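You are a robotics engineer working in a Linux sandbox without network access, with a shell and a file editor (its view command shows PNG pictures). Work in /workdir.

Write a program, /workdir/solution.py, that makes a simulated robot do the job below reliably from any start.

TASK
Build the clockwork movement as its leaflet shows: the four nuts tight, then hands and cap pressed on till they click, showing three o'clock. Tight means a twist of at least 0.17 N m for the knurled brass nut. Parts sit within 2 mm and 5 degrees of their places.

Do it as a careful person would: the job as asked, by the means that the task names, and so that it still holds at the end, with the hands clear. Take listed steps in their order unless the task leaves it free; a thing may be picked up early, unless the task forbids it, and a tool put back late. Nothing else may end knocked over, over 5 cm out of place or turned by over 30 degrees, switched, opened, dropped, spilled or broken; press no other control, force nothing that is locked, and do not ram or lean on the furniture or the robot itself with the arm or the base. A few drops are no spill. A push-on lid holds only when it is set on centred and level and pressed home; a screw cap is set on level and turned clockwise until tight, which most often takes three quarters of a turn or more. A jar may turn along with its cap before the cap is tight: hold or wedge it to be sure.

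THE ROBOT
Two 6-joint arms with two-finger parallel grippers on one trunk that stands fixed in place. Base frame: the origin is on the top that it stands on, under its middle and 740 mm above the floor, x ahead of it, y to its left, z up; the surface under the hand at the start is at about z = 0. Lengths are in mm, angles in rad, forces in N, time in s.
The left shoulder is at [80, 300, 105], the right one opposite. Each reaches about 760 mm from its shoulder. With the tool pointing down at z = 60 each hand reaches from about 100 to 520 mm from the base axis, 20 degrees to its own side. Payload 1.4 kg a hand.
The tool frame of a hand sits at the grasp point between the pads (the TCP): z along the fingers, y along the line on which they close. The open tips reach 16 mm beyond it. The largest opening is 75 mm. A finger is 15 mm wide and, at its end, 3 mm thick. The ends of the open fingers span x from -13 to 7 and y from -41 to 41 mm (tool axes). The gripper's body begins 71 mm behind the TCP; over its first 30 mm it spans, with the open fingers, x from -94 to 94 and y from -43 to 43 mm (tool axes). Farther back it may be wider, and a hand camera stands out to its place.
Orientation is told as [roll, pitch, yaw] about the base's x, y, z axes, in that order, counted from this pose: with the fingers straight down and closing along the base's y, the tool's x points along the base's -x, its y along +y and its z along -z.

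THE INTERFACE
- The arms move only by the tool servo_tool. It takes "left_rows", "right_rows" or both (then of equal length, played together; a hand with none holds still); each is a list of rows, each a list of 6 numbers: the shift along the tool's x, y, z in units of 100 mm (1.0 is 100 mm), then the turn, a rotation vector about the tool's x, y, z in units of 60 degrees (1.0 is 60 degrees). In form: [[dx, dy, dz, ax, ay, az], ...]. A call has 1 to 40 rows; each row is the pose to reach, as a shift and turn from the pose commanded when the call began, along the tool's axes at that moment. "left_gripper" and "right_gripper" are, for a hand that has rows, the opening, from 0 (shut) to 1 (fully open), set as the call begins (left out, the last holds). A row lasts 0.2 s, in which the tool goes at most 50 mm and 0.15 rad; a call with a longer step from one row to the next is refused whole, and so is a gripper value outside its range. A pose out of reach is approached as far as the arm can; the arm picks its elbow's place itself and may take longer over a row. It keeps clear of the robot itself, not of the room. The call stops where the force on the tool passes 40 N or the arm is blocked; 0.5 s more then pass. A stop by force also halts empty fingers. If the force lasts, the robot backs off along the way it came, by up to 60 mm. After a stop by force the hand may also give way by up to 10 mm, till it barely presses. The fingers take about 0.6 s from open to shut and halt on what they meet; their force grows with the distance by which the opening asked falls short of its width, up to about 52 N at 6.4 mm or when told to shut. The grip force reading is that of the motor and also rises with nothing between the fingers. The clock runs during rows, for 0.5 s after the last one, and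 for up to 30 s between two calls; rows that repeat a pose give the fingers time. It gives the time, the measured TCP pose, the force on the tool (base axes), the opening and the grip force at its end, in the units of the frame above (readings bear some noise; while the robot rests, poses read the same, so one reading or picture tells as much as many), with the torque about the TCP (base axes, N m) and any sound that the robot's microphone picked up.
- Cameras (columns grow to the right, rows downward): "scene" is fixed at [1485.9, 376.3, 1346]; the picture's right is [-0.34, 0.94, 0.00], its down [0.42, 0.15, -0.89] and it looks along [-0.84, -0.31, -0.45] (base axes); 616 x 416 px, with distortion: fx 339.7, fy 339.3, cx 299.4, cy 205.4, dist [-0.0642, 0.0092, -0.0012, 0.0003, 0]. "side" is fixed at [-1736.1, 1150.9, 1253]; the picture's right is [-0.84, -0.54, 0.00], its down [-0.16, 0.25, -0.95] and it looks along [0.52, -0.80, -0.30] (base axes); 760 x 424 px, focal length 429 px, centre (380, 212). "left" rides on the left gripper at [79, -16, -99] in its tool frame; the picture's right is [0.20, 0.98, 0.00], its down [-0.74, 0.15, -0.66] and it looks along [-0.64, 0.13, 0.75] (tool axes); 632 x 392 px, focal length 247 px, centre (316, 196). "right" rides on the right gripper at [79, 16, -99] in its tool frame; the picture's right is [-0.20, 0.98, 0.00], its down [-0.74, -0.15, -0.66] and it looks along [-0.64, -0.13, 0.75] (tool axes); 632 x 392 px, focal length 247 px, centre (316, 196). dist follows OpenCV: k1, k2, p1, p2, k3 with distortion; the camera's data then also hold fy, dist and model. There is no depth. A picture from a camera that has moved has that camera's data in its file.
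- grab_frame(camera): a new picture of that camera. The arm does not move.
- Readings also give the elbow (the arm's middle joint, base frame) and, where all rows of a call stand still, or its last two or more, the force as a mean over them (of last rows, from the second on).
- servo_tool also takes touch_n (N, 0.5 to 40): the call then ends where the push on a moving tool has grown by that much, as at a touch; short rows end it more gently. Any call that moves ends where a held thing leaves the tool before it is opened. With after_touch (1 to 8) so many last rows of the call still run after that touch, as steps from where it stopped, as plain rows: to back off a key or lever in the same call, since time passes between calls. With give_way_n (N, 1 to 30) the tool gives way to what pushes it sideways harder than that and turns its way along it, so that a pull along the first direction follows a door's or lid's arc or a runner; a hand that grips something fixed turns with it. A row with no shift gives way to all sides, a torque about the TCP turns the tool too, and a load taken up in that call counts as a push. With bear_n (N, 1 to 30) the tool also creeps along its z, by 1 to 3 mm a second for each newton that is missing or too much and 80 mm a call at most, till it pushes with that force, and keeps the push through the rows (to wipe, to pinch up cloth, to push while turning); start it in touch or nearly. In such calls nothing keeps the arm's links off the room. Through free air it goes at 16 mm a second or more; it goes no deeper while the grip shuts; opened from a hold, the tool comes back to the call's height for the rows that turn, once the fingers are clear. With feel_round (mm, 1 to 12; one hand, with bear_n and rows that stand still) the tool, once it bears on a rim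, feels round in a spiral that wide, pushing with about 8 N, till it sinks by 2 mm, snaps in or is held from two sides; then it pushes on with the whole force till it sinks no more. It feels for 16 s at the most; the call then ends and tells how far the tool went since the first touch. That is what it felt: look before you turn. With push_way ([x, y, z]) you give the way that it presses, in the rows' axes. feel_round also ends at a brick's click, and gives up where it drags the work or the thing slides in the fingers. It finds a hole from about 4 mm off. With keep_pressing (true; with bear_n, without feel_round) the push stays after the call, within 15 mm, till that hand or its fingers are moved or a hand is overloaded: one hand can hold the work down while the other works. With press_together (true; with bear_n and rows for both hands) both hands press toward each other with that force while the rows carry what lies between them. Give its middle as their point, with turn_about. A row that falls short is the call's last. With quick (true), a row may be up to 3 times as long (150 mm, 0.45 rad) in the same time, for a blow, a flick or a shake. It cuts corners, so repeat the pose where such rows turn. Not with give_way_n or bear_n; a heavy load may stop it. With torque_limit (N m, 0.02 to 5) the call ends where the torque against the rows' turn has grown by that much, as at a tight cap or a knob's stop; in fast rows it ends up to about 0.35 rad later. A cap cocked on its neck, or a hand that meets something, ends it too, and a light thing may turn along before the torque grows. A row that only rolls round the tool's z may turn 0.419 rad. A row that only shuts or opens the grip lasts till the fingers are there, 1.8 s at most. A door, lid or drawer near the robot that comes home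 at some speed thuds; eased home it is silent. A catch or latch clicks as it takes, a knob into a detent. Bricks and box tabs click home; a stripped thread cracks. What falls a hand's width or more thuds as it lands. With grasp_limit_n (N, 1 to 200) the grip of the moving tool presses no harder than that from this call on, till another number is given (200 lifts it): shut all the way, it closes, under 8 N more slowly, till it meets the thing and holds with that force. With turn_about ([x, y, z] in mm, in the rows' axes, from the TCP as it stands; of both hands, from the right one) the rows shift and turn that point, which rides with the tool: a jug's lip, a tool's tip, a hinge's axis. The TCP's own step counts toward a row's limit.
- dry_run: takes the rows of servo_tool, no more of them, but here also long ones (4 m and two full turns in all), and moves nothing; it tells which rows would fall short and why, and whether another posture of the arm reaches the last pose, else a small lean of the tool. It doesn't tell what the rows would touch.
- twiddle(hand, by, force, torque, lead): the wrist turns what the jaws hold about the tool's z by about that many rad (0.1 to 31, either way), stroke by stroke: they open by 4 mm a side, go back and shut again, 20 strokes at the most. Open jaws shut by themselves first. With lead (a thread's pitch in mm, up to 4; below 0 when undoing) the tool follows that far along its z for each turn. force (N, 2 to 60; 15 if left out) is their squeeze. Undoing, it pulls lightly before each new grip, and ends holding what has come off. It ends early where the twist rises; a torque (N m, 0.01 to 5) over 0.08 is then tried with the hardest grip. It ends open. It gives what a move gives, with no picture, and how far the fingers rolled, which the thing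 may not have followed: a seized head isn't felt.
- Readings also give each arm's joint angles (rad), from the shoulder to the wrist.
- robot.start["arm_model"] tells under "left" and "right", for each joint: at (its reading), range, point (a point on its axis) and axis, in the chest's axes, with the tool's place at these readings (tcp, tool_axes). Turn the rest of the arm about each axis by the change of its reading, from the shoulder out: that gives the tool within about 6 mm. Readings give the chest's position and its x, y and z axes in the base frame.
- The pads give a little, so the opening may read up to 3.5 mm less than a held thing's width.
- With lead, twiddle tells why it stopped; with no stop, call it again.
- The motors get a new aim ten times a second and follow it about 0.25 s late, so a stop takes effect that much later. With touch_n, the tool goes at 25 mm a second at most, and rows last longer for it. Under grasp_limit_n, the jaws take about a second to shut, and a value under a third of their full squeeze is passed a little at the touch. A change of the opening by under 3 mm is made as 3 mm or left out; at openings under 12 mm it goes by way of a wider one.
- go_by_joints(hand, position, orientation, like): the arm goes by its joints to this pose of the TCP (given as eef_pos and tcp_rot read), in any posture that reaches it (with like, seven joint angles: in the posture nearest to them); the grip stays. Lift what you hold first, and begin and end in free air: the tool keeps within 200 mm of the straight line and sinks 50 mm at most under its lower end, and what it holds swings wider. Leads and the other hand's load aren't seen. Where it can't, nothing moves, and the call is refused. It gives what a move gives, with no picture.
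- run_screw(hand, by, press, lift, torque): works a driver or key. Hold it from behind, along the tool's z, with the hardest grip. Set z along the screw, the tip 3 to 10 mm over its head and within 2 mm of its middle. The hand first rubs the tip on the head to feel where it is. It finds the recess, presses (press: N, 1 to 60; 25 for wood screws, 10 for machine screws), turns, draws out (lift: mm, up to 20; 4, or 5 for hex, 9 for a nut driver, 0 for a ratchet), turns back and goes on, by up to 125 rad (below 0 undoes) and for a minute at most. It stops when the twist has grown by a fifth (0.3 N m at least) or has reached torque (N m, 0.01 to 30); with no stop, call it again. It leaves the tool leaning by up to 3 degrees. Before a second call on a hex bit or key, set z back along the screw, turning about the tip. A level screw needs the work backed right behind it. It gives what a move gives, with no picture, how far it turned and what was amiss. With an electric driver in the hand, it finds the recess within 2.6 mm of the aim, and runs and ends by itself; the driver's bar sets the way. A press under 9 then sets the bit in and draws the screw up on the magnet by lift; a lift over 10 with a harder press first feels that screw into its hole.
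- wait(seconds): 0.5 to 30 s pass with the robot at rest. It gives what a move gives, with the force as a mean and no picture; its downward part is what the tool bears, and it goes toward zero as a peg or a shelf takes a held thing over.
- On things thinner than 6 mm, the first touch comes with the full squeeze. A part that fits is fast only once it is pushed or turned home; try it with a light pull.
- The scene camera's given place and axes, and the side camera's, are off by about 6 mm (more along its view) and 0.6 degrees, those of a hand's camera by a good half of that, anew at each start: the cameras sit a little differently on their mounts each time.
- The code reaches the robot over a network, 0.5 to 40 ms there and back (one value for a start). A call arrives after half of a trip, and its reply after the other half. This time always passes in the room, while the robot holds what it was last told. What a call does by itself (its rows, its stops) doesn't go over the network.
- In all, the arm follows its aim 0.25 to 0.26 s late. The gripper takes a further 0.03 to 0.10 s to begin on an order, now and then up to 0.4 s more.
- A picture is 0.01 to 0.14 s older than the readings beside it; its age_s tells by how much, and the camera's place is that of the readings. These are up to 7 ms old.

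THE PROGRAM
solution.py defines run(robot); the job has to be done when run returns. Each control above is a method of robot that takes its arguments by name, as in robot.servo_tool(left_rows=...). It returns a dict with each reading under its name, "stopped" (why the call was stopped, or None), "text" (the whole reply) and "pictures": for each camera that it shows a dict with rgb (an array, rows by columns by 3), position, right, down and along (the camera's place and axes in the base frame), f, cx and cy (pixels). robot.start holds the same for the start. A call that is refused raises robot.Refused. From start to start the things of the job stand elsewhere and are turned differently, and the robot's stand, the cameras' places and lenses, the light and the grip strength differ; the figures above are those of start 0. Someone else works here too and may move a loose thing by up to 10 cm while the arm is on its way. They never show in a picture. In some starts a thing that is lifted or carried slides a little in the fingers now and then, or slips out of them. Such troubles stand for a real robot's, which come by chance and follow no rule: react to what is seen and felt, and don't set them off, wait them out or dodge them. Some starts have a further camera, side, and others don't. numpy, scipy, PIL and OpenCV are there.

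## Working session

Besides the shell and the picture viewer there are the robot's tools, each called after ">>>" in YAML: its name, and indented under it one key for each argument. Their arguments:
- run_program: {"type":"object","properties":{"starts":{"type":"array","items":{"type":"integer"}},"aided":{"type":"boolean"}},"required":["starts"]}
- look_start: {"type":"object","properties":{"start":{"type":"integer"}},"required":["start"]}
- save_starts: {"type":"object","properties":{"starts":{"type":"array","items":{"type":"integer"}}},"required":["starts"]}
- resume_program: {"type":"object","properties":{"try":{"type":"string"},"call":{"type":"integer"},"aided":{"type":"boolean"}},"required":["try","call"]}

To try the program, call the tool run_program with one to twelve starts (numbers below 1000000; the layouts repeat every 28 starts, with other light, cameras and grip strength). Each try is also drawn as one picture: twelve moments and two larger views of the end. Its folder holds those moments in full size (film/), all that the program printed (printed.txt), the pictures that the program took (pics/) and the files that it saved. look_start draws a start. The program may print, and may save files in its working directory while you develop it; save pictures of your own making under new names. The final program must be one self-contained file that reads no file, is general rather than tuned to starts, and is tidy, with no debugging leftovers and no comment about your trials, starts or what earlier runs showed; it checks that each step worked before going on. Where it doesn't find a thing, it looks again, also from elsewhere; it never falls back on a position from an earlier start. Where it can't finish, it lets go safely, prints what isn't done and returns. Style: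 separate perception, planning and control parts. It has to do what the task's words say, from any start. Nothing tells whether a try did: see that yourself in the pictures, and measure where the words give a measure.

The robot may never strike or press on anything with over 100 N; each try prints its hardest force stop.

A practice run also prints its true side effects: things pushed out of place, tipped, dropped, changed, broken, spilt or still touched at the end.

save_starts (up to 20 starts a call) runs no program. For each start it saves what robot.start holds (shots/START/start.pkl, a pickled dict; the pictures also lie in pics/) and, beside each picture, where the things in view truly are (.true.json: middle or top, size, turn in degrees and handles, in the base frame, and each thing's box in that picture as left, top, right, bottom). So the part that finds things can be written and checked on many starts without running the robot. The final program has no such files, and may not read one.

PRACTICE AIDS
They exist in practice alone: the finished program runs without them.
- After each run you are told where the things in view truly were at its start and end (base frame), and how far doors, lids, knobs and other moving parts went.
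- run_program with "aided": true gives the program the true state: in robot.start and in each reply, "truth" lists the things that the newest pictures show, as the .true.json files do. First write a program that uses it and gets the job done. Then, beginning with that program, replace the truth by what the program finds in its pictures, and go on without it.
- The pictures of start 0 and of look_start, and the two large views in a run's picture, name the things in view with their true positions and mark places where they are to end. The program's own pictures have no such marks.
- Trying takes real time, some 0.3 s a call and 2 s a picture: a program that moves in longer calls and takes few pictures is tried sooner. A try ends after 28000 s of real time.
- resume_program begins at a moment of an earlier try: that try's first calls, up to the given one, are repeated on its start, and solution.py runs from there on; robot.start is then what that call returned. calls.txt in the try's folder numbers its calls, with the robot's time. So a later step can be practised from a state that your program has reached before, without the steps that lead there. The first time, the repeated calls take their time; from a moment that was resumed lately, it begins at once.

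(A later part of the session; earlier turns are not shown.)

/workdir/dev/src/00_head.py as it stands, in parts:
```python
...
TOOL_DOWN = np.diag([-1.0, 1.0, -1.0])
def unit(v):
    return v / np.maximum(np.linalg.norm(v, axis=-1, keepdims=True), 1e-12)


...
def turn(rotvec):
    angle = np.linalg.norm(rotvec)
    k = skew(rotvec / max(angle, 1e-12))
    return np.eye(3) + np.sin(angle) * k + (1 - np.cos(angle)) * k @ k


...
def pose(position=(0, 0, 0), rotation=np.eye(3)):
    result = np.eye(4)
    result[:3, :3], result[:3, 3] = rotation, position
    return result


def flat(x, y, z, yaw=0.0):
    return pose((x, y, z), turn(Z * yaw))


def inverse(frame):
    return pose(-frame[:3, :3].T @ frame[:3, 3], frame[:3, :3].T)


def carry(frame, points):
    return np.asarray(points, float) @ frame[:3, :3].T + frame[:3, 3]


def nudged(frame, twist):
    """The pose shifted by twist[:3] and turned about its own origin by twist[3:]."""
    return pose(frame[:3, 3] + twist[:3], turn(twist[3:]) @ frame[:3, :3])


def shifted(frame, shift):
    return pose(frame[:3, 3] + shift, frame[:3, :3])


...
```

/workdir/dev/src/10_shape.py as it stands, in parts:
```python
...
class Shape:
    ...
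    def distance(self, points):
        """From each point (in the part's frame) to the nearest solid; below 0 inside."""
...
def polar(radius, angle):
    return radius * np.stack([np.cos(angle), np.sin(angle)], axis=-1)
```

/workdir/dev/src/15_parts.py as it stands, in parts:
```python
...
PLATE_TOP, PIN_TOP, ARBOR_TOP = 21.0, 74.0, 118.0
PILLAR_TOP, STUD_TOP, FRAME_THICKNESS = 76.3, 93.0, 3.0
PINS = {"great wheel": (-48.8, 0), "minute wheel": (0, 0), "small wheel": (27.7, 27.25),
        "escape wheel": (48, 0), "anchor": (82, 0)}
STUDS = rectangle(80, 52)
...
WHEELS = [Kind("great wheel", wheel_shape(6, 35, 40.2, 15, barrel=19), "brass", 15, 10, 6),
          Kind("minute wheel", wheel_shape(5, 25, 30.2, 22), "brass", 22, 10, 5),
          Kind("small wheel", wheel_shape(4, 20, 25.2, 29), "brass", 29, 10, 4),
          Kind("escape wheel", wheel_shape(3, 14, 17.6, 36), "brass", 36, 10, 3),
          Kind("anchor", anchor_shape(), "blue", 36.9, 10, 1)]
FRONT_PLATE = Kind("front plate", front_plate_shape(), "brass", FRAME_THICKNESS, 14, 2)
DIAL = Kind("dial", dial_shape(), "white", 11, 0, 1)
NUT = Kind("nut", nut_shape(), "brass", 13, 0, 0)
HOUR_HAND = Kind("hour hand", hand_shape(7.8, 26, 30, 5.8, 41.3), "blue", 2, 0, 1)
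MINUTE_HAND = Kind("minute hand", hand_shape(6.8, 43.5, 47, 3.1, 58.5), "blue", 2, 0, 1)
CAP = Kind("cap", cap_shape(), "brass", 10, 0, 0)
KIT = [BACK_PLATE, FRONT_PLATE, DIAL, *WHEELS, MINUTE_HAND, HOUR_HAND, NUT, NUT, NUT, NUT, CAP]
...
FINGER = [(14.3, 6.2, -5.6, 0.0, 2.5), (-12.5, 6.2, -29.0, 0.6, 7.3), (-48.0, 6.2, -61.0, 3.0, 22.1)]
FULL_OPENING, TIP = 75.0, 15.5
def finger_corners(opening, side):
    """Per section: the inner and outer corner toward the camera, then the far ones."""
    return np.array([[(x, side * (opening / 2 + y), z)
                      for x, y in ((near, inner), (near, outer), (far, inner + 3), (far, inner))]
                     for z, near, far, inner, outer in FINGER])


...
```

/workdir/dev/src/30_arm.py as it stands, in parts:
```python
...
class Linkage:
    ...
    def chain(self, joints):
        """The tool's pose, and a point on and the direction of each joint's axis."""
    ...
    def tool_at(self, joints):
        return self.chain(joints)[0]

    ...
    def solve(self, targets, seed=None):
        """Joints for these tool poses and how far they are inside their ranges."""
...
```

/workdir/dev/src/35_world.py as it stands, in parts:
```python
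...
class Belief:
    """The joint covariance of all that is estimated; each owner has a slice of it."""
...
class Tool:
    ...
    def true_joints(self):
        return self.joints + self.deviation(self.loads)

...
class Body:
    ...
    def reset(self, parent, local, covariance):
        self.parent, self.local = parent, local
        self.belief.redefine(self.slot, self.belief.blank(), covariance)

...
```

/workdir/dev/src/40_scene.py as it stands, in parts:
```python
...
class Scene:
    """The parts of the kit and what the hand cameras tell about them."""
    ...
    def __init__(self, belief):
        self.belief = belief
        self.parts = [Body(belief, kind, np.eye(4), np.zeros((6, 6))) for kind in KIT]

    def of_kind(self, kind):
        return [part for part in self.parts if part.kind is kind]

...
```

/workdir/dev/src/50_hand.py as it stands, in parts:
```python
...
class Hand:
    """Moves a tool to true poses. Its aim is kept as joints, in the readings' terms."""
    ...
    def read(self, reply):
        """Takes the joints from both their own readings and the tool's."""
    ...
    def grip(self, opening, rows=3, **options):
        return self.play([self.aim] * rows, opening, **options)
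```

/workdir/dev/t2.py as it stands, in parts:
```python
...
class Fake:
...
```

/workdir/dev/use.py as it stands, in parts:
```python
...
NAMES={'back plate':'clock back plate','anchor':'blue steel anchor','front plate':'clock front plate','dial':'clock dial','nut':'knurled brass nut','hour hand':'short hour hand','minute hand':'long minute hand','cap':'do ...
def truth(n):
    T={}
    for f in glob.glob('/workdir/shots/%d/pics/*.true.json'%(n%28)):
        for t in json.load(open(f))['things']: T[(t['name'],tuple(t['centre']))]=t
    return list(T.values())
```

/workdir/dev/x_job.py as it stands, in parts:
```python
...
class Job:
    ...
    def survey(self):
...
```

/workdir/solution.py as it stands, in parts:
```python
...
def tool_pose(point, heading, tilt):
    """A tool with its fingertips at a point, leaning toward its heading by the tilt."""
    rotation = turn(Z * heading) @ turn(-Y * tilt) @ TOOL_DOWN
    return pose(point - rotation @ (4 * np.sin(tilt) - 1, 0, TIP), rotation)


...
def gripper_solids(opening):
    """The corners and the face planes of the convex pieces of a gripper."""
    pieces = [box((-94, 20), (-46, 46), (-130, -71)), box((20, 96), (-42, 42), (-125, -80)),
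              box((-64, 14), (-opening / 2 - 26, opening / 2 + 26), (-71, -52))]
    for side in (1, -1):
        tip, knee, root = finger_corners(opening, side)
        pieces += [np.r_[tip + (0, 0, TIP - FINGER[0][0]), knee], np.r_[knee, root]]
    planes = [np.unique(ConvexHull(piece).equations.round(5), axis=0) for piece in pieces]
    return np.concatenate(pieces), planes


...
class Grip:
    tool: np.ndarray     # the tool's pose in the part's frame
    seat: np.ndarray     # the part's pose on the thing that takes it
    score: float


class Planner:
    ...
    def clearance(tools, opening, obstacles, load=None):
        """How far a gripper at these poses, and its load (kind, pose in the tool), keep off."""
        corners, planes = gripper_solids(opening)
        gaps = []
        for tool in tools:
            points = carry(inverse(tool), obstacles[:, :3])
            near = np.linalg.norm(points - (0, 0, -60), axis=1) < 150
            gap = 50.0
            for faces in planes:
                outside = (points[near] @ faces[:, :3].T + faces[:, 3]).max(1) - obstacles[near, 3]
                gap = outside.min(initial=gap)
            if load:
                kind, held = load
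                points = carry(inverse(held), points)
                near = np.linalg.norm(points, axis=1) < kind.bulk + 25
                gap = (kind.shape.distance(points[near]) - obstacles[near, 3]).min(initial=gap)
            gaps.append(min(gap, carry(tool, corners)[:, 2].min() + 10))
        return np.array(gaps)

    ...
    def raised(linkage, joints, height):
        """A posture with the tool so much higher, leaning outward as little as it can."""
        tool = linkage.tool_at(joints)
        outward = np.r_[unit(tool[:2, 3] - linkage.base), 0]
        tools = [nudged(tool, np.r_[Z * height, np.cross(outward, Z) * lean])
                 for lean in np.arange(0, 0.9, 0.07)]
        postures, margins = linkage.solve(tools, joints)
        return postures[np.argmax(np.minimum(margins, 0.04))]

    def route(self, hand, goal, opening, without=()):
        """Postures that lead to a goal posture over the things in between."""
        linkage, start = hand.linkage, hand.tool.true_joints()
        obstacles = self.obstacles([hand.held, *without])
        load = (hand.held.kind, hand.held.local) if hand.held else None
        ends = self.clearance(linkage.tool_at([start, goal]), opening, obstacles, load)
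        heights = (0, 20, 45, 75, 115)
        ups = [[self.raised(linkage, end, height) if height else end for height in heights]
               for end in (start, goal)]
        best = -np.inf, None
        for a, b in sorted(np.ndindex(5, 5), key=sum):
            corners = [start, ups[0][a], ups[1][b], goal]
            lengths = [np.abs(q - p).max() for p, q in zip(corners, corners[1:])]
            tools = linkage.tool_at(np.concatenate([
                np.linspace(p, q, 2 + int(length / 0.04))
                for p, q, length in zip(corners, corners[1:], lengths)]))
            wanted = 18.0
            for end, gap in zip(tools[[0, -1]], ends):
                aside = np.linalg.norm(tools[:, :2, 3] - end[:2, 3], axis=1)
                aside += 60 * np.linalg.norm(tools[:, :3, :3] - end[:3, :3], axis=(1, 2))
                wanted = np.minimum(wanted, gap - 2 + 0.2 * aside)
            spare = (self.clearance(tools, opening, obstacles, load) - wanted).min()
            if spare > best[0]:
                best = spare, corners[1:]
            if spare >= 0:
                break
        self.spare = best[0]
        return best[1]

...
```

```bash
cd /workdir/dev; cat > src/45_plan.py <<'E'
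# =============================================================================
# Planning: places, grips and routes
# =============================================================================

FRAME_LEVEL, DIAL_LEVEL = 77.0, 80.0
NUT_LOOSE, NUT_TIGHT, NUT_GRIP_LEVEL = 87.5, 82.0, 85.8
HOUR_LEVEL, MINUTE_LEVEL, CAP_LEVEL = 93.0, 101.0, 109.0
JAW_PLAY = 15.0

PARK = np.array([-0.45, -0.5, 1.7, 1.45, 1.57, 0])
LOOKOUTS = {"left": [(0.35, -0.35, 1.9, 1.4, 1.45, 0.2), (0.5, -0.3, 1.85, 1.2, 1.3, 1.25),
                     (0.15, 0.2, 1.35, 1.4, 1.2, 0.65), (-0.15, -0.05, 1.75, 1.05, 1.2, 0.75)],
            "right": [(0.05, -0.3, 1.85, 1.35, 1.6, 0), (0.2, -0.4, 1.95, 1.3, 1.6, -1.45),
                      (0.9, -0.1, 1.6, 1.4, 1.65, -0.15), (0.85, 0.05, 1.7, 1.05, 1.25, 1.7)]}


@dataclass
class Step:
    """One step of the leaflet: how a part is held and where on the back plate it goes."""
    kind: Kind
    holds: list          # fingertip points and headings in the part's frame
    width: float         # of the part between the pads
    lift: float          # frees it from what it waits on
    seats: list          # its like poses on the back plate
    gates: tuple         # heights of the pin tips that it has to pass, from the top

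    @property
    def entry(self):
        return self.gates[0] - self.seats[0][2, 3]


def on_axis(height, headings=np.arange(24) * np.pi / 12):
    return [(Z * height, heading) for heading in headings]


def like_seats(kind, at, height, yaw=0.0):
    count = kind.symmetry or 8
    return [flat(*at, height, yaw + k * 2 * np.pi / count) for k in range(count)]


def leaflet():
    steps = [Step(kind, on_axis(max(36, kind.face + 4.5)), 11.7, 32,
                  like_seats(kind, PINS[kind.name], PLATE_TOP + 2),
                  (PIN_TOP if any(PINS[kind.name]) else ARBOR_TOP,)) for kind in WHEELS]
    steps.append(Step(FRONT_PLATE, on_axis(5.2), 19.6, 25,
                      like_seats(FRONT_PLATE, (0, 0), FRAME_LEVEL), (ARBOR_TOP, STUD_TOP)))
    steps += [Step(NUT, on_axis(3.0), 23.5, 22, like_seats(NUT, STUDS[k], NUT_LOOSE), (STUD_TOP,))
              for k in (0, 3, 1, 2)]
    across_ring = [(np.r_[polar(51.8, angle), 3.5], angle + side * np.pi / 2)
                   for angle in np.radians(np.arange(15, 346, 15)) for side in (1, -1)]
    steps.append(Step(DIAL, across_ring, 20.0, 22, [flat(0, 0, DIAL_LEVEL)], (FRAME_LEVEL + 10,)))
    along_pointer = on_axis(2.5, np.radians([-30, -15, 0, 15, 30, 150, 165, 180, 195, 210]))
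    steps.append(Step(HOUR_HAND, along_pointer, 15.0, 22,
                      [flat(0, 0, HOUR_LEVEL, -np.pi / 2)], (ARBOR_TOP,)))
    steps.append(Step(MINUTE_HAND, along_pointer, 13.0, 22, [flat(0, 0, MINUTE_LEVEL)], (ARBOR_TOP,)))
    steps.append(Step(CAP, on_axis(2.5), 13.0, 22, like_seats(CAP, (0, 0), CAP_LEVEL), (ARBOR_TOP,)))
    return steps


def tool_pose(point, heading, tilt):
    """A tool with its fingertips at a point, leaning toward its heading by the tilt."""
    rotation = turn(Z * heading) @ turn(-Y * tilt) @ TOOL_DOWN
    return pose(point - rotation @ (4 * np.sin(tilt) - 1, 0, TIP), rotation)


def box(x, y, z):
    return np.array([(a, b, c) for a in x for b in y for c in z], float)


def gripper_solids(opening):
    """The corners and the face planes of the convex pieces of a gripper."""
    pieces = [box((-94, 20), (-46, 46), (-130, -71)), box((20, 96), (-42, 42), (-125, -80)),
              box((-64, 14), (-opening / 2 - 26, opening / 2 + 26), (-71, -52))]
    for side in (1, -1):
        tip, knee, root = finger_corners(opening, side)
        pieces += [np.r_[tip + (0, 0, TIP - FINGER[0][0]), knee], np.r_[knee, root]]
    planes = [np.unique(ConvexHull(piece).equations.round(5), axis=0) for piece in pieces]
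    return np.concatenate(pieces), planes


def chain_of_balls(corners, radius):
    points = np.concatenate([np.linspace(a, b, 2 + int(np.linalg.norm(np.subtract(b, a)) / 25))
                             for a, b in zip(corners, corners[1:])])
    return np.c_[points, np.full(len(points), radius)]


def longest_run(flags):
    """The slice of the longest unbroken run of true values."""
    changes = np.flatnonzero(np.diff(np.r_[0, flags, 0])).reshape(-1, 2)
    return slice(*max(changes, key=np.ptp, default=(0, 0)))


@dataclass
class Grip:
    hand: object
    part: Body
    tool: np.ndarray     # the tool's pose in the part's frame
    seat: np.ndarray     # the part's pose on the back plate
    score: float


class Planner:
    """Finds tool poses and routes that the arms reach and that keep off other things."""

    MAST = chain_of_balls([(-20, 0, 0), (-20, 0, 400)], 32)

    def __init__(self, scene, hands):
        self.scene, self.hands = scene, hands

    def obstacles(self, hand, without=()):
        """Balls (x, y, z, radius) that stand for the parts and the rest of the robot."""
        balls = [self.MAST]
        for part in self.scene.known:
            if part not in without:
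                balls.append(np.c_[carry(part.frame, part.kind.balls[:, :3]), part.kind.balls[:, 3]])
        for other in self.hands:
            tool, joints, _ = other.linkage.chain(other.tool.joints if other is hand else PARK)
            balls.append(chain_of_balls([(*other.linkage.base, 0), joints[0], joints[1]], 50))
            if other is not hand:
                balls.append(chain_of_balls([*joints[1:], tool[:3, 3]], 45))
                balls.append(chain_of_balls(carry(tool, [(-70, 0, -95), (70, 0, -95)]), 45))
        return np.concatenate(balls)

    @staticmethod
    def clearance(tools, opening, obstacles, load=None):
        """How far a gripper at these poses, and its load (kind, pose in the tool), keep off."""
        corners, planes = gripper_solids(opening)
        gaps = []
        for tool in tools:
            points = carry(inverse(tool), obstacles[:, :3])
            near = np.linalg.norm(points - (0, 0, -60), axis=1) < 150 + obstacles[:, 3]
            gap = 50.0
            for faces in planes:
                outside = (points[near] @ faces[:, :3].T + faces[:, 3]).max(1) - obstacles[near, 3]
                gap = outside.min(initial=gap)
            if load:
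                kind, held = load
                points = carry(inverse(held), points)
                near = np.linalg.norm(points, axis=1) < kind.bulk + 25 + obstacles[:, 3]
                gap = (kind.shape.distance(points[near]) - obstacles[near, 3]).min(initial=gap)
            gaps.append(min(gap, carry(tool, corners)[:, 2].min() + 10))
        return np.array(gaps)

    @staticmethod
    def raised(linkage, joints, height):
        """A posture with the tool so much higher, leaning outward as little as it can."""
        tool = linkage.tool_at(joints)
        outward = np.r_[unit(tool[:2, 3] - linkage.base), 0]
        tools = [nudged(tool, np.r_[Z * height, np.cross(outward, Z) * lean])
                 for lean in np.arange(0, 0.9, 0.07)]
        postures, margins = linkage.solve(tools, joints)
        return postures[np.argmax(np.minimum(margins, 0.04))]

    def route(self, hand, goal, opening):
        """Postures that lead to a goal posture over the things in between."""
        linkage, start = hand.linkage, hand.tool.true_joints()
        obstacles = self.obstacles(hand, [hand.held])
        load = (hand.held.kind, hand.held.local) if hand.held else None
        ends = self.clearance(linkage.tool_at([start, goal]), opening, obstacles, load)
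        heights = (0, 20, 45, 75, 115)
        ups = [[self.raised(linkage, end, height) if height else end for height in heights]
               for end in (start, goal)]
        best = -np.inf, None
        for a, b in sorted(np.ndindex(5, 5), key=sum):
            corners = [start, ups[0][a], ups[1][b], goal]
            lengths = [np.abs(q - p).max() for p, q in zip(corners, corners[1:])]
            tools = linkage.tool_at(np.concatenate([
                np.linspace(p, q, 2 + int(length / 0.04))
                for p, q, length in zip(corners, corners[1:], lengths)]))
            wanted = 18.0
            for end, gap in zip(tools[[0, -1]], ends):
                aside = np.linalg.norm(tools[:, :2, 3] - end[:2, 3], axis=1)
                aside += 60 * np.linalg.norm(tools[:, :3, :3] - end[:3, :3], axis=(1, 2))
                wanted = np.minimum(wanted, gap - 2 + 0.2 * aside)
            spare = (self.clearance(tools, opening, obstacles, load) - wanted).min()
            if spare > best[0]:
                best = spare, corners[1:]
            if spare >= 0:
                break
        self.spare = best[0]  #D
        return best[1]

    def choose_grip(self, step, parts):
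        """The best of these parts, the hand and the grip to carry out a step, or None."""
        grips = [self.best_grip(hand, part, step) for hand in self.hands for part in parts]
        return max(filter(None, grips), key=lambda grip: grip.score, default=None)

    def best_grip(self, hand, part, step):
        linkage, frame, base = hand.linkage, part.frame, self.scene.plate.frame
        grips = np.array([tool_pose(point, heading, tilt) for point, heading in step.holds
                          for tilt in np.arange(0, 0.75, 0.08)])
        tilts, entry = np.arccos(np.clip(-grips[:, 2, 2], -1, 1)), step.entry + 11

        def ease(start, height, wanted):
            tools = start @ grips[wanted]
            joints, margin = linkage.solve([tools, pose(Z * height) @ tools])
            result = np.full(len(grips), -np.inf)
            margin = margin.min(0)
            result[wanted] = np.where(margin > 0.02, 30 * np.minimum(margin, 0.14)
                                      - 0.8 * np.abs(joints[0, :, 5]), -np.inf)
            return result

        taking = ease(frame, step.lift, np.ones(len(grips), bool))
        reachable = np.isfinite(taking)
        if not reachable.any():
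            return None
        bounds = np.array([taking + ease(base @ seat, entry, reachable) - 9 * tilts
                           for seat in step.seats])
        obstacles, best = self.obstacles(hand, [part]), None
        for index in np.argsort(-bounds, axis=None)[:300]:
            k, n = np.unravel_index(index, bounds.shape)
            if bounds[k, n] == -np.inf or best and best.score >= bounds[k, n] + 9:
                break
            tools = [shifted(start @ grips[n], Z * z)
                     for start, height in ((frame, step.lift), (base @ step.seats[k], entry))
                     for z in np.linspace(0, height, 4)]
            gap = self.clearance(tools, step.width + JAW_PLAY, obstacles).min()
            score = bounds[k, n] + min(gap, 9) + 3 * min(gap - 3, 0)
            if best is None or score > best.score:
                best = Grip(hand, part, grips[n], step.seats[k], score)
                best.note = "%s gap %.1f tilt %.2f score %.1f" % (hand.side, gap, tilts[n], score)  #D
        return best

    def choose_stroke(self, nut, point, opening):
        """The hand that can turn a nut farthest, and its headings and tilt for that."""
        options = []
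        for hand in self.hands:
            offset = point[:2] - hand.linkage.base
            headings = np.arctan2(offset[1], offset[0]) + np.linspace(1.68, -1.68, 25)
            obstacles = self.obstacles(hand, [nut, *self.scene.of_kind(FRONT_PLATE), self.scene.plate])
            for tilt in np.arange(0, 0.6, 0.08):
                tools = np.array([tool_pose(point, heading, tilt) for heading in headings])
                free = hand.linkage.solve([tools, pose(Z * 10) @ tools])[1].min(0) > 0.04
                free &= self.clearance(tools, opening, obstacles) > 4
                run = headings[longest_run(free)]
                options.append((len(run) - 14 * tilt, hand, run, tilt))
        return max(options, key=lambda option: option[0])[1:]
E
python - <<'E'
s=open('src/40_scene.py').read()
s=s.replace("""for kind in KIT]

    def of_kind""","""for kind in KIT]
        self.plate = self.parts[0]

    def of_kind""")
open('src/40_scene.py','w').write(s)
E
cat > t4.py <<'E'
from t2 import *
import time
st0=pickle.load(open('../runs/009_start0/survey.pkl','rb'))[0]
def world(n):
    B=Belief(); H={s:Hand(Fake(st0),s,B) for s in ('left','right')}; S=Scene(B); T=truth(n)
    used=[]
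    for p in S.parts:
        c=[t for t in T if t['name']==NAMES.get(p.kind.name,p.kind.name) and not any(t is u for u in used)]
        if not c: continue
        t=c[0]; used.append(t); yaw=np.radians(t['yaw']+90*(p.kind is not HOUR_HAND))
        off={'anchor':11,'dial':-4.3,'hour hand':-17.2,'minute hand':-25.9}.get(p.kind.name,0)
        p.reset(None,flat(*t['centre'][:2],p.kind.rest,yaw)@flat(off,0,0),np.zeros((6,6))); p.sightings=1
    return B,H,S
if __name__=='__main__':
  for n in map(int,sys.argv[1:]):
    B,H,S=world(n); P=Planner(S,list(H.values())); bp=S.plate; print(n,bp.frame[:2,3])
    for st in leaflet():
        t0=time.time(); parts=[p for p in S.of_kind(st.kind) if p.sightings and p.parent is None]
        g=P.choose_grip(st,parts); msg=''
        if g: g.part.reset(bp,g.seat,np.zeros((6,6)))
        if st.kind is NUT:
            h,run,tilt=P.choose_stroke(g and g.part,carry(bp.frame,(*st.seats[0][:2,3],NUT_GRIP_LEVEL)),36); msg='stroke %s %.2f tilt %.2f'%(h.side,np.ptp(run),tilt)
        print('   ',st.kind.name,g and g.note,msg,'%.1fs'%(time.time()-t0))
E
python t4.py 4 8 26 24
```

```text
4 [307. 107.]
    great wheel left gap 8.5 tilt 0.00 score 15.9  0.3s
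    minute wheel left gap 9.3 tilt 0.16 score 15.1  0.1s
    small wheel left gap 10.7 tilt 0.00 score 16.1  0.1s
    escape wheel left gap 10.3 tilt 0.08 score 16.2  0.1s
    anchor left gap 9.4 tilt 0.16 score 15.7  0.1s
    front plate right gap 10.7 tilt 0.32 score 13.4  0.1s
    nut left gap 10.5 tilt 0.00 score 16.5 stroke left 3.36 tilt 0.00 2.9s
    nut left gap 9.3 tilt 0.16 score 15.3 stroke left 3.36 tilt 0.08 3.2s
    nut left gap 9.7 tilt 0.24 score 15.2 stroke left 3.36 tilt 0.00 2.4s
    nut left gap 8.8 tilt 0.72 score 9.6 stroke left 3.36 tilt 0.00 2.3s
    dial left gap 4.7 tilt 0.24 score 10.7  1.5s
    hour hand left gap 4.5 tilt 0.08 score 11.7  0.4s
    minute hand left gap 3.8 tilt 0.08 score 10.7  0.4s
    cap left gap 5.9 tilt 0.08 score 13.4  2.2s
8 [331. 100.]
    great wheel left gap 8.5 tilt 0.00 score 16.6  0.2s
    minute wheel left gap 10.2 tilt 0.24 score 14.9  0.1s
    small wheel left gap 10.7 tilt 0.00 score 16.0  0.2s
    escape wheel left gap 9.2 tilt 0.16 score 15.5  0.1s
    anchor left gap 9.4 tilt 0.16 score 15.2  0.1s
    front plate right gap 10.7 tilt 0.40 score 12.9  0.1s
    nut left gap 9.4 tilt 0.08 score 16.5 stroke left 3.36 tilt 0.00 2.3s
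    nut left gap 8.5 tilt 0.16 score 14.9 stroke left 2.80 tilt 0.16 1.7s
    nut left gap 10.5 tilt 0.00 score 17.2 stroke left 3.36 tilt 0.00 0.8s
    nut left gap 10.5 tilt 0.00 score 15.7 stroke left 3.36 tilt 0.00 0.5s
    dial left gap 4.7 tilt 0.24 score 10.7  1.4s
    hour hand left gap 4.5 tilt 0.08 score 11.6  0.4s
    minute hand left gap 3.8 tilt 0.08 score 10.9  0.4s
    cap right gap 6.0 tilt 0.48 score 9.2  3.8s
26 [288. 113.]
    great wheel left gap 8.5 tilt 0.00 score 16.8  0.1s
    minute wheel left gap 9.3 tilt 0.16 score 15.5  0.1s
    small wheel left gap 9.0 tilt 0.00 score 16.9  0.1s
    escape wheel left gap 10.2 tilt 0.08 score 16.1  0.1s
    anchor left gap 9.4 tilt 0.16 score 15.6  0.1s
    front plate right gap 10.7 tilt 0.32 score 13.4  0.1s
    nut left gap 10.5 tilt 0.00 score 17.2 stroke left 3.36 tilt 0.00 2.0s
    nut left gap 9.3 tilt 0.16 score 14.8 stroke left 3.36 tilt 0.00 2.3s
    nut left gap 8.8 tilt 0.40 score 13.6 stroke left 3.36 tilt 0.00 1.3s
    nut right gap 8.0 tilt 0.24 score 12.6 stroke left 3.36 tilt 0.00 1.6s
    dial left gap 4.7 tilt 0.24 score 10.8  1.5s
    hour hand left gap 4.5 tilt 0.08 score 11.4  0.4s
    minute hand left gap 3.8 tilt 0.00 score 10.2  0.5s
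    cap left gap 5.9 tilt 0.08 score 13.3  2.5s
24 [382.  61.]
    great wheel left gap 10.1 tilt 0.08 score 15.4  0.2s
    minute wheel left gap 10.7 tilt 0.32 score 14.1  0.2s
    small wheel left gap 9.5 tilt 0.24 score 14.3  0.3s
    escape wheel left gap 8.4 tilt 0.24 score 14.2  0.1s
    anchor left gap 10.3 tilt 0.32 score 14.3  0.1s
    front plate right gap 10.7 tilt 0.40 score 13.4  0.1s
    nut left gap 9.6 tilt 0.48 score 12.2 stroke left 2.80 tilt 0.24 1.0s
    nut right gap 8.1 tilt 0.40 score 12.5 stroke left 2.24 tilt 0.48 0.7s
    nut None stroke left 3.36 tilt 0.00 0.2s
    nut None stroke left 3.36 tilt 0.00 0.2s
    dial right gap 5.1 tilt 0.32 score 10.1  1.1s
    hour hand None  0.0s
    minute hand None  0.0s
    cap None  0.0s
```

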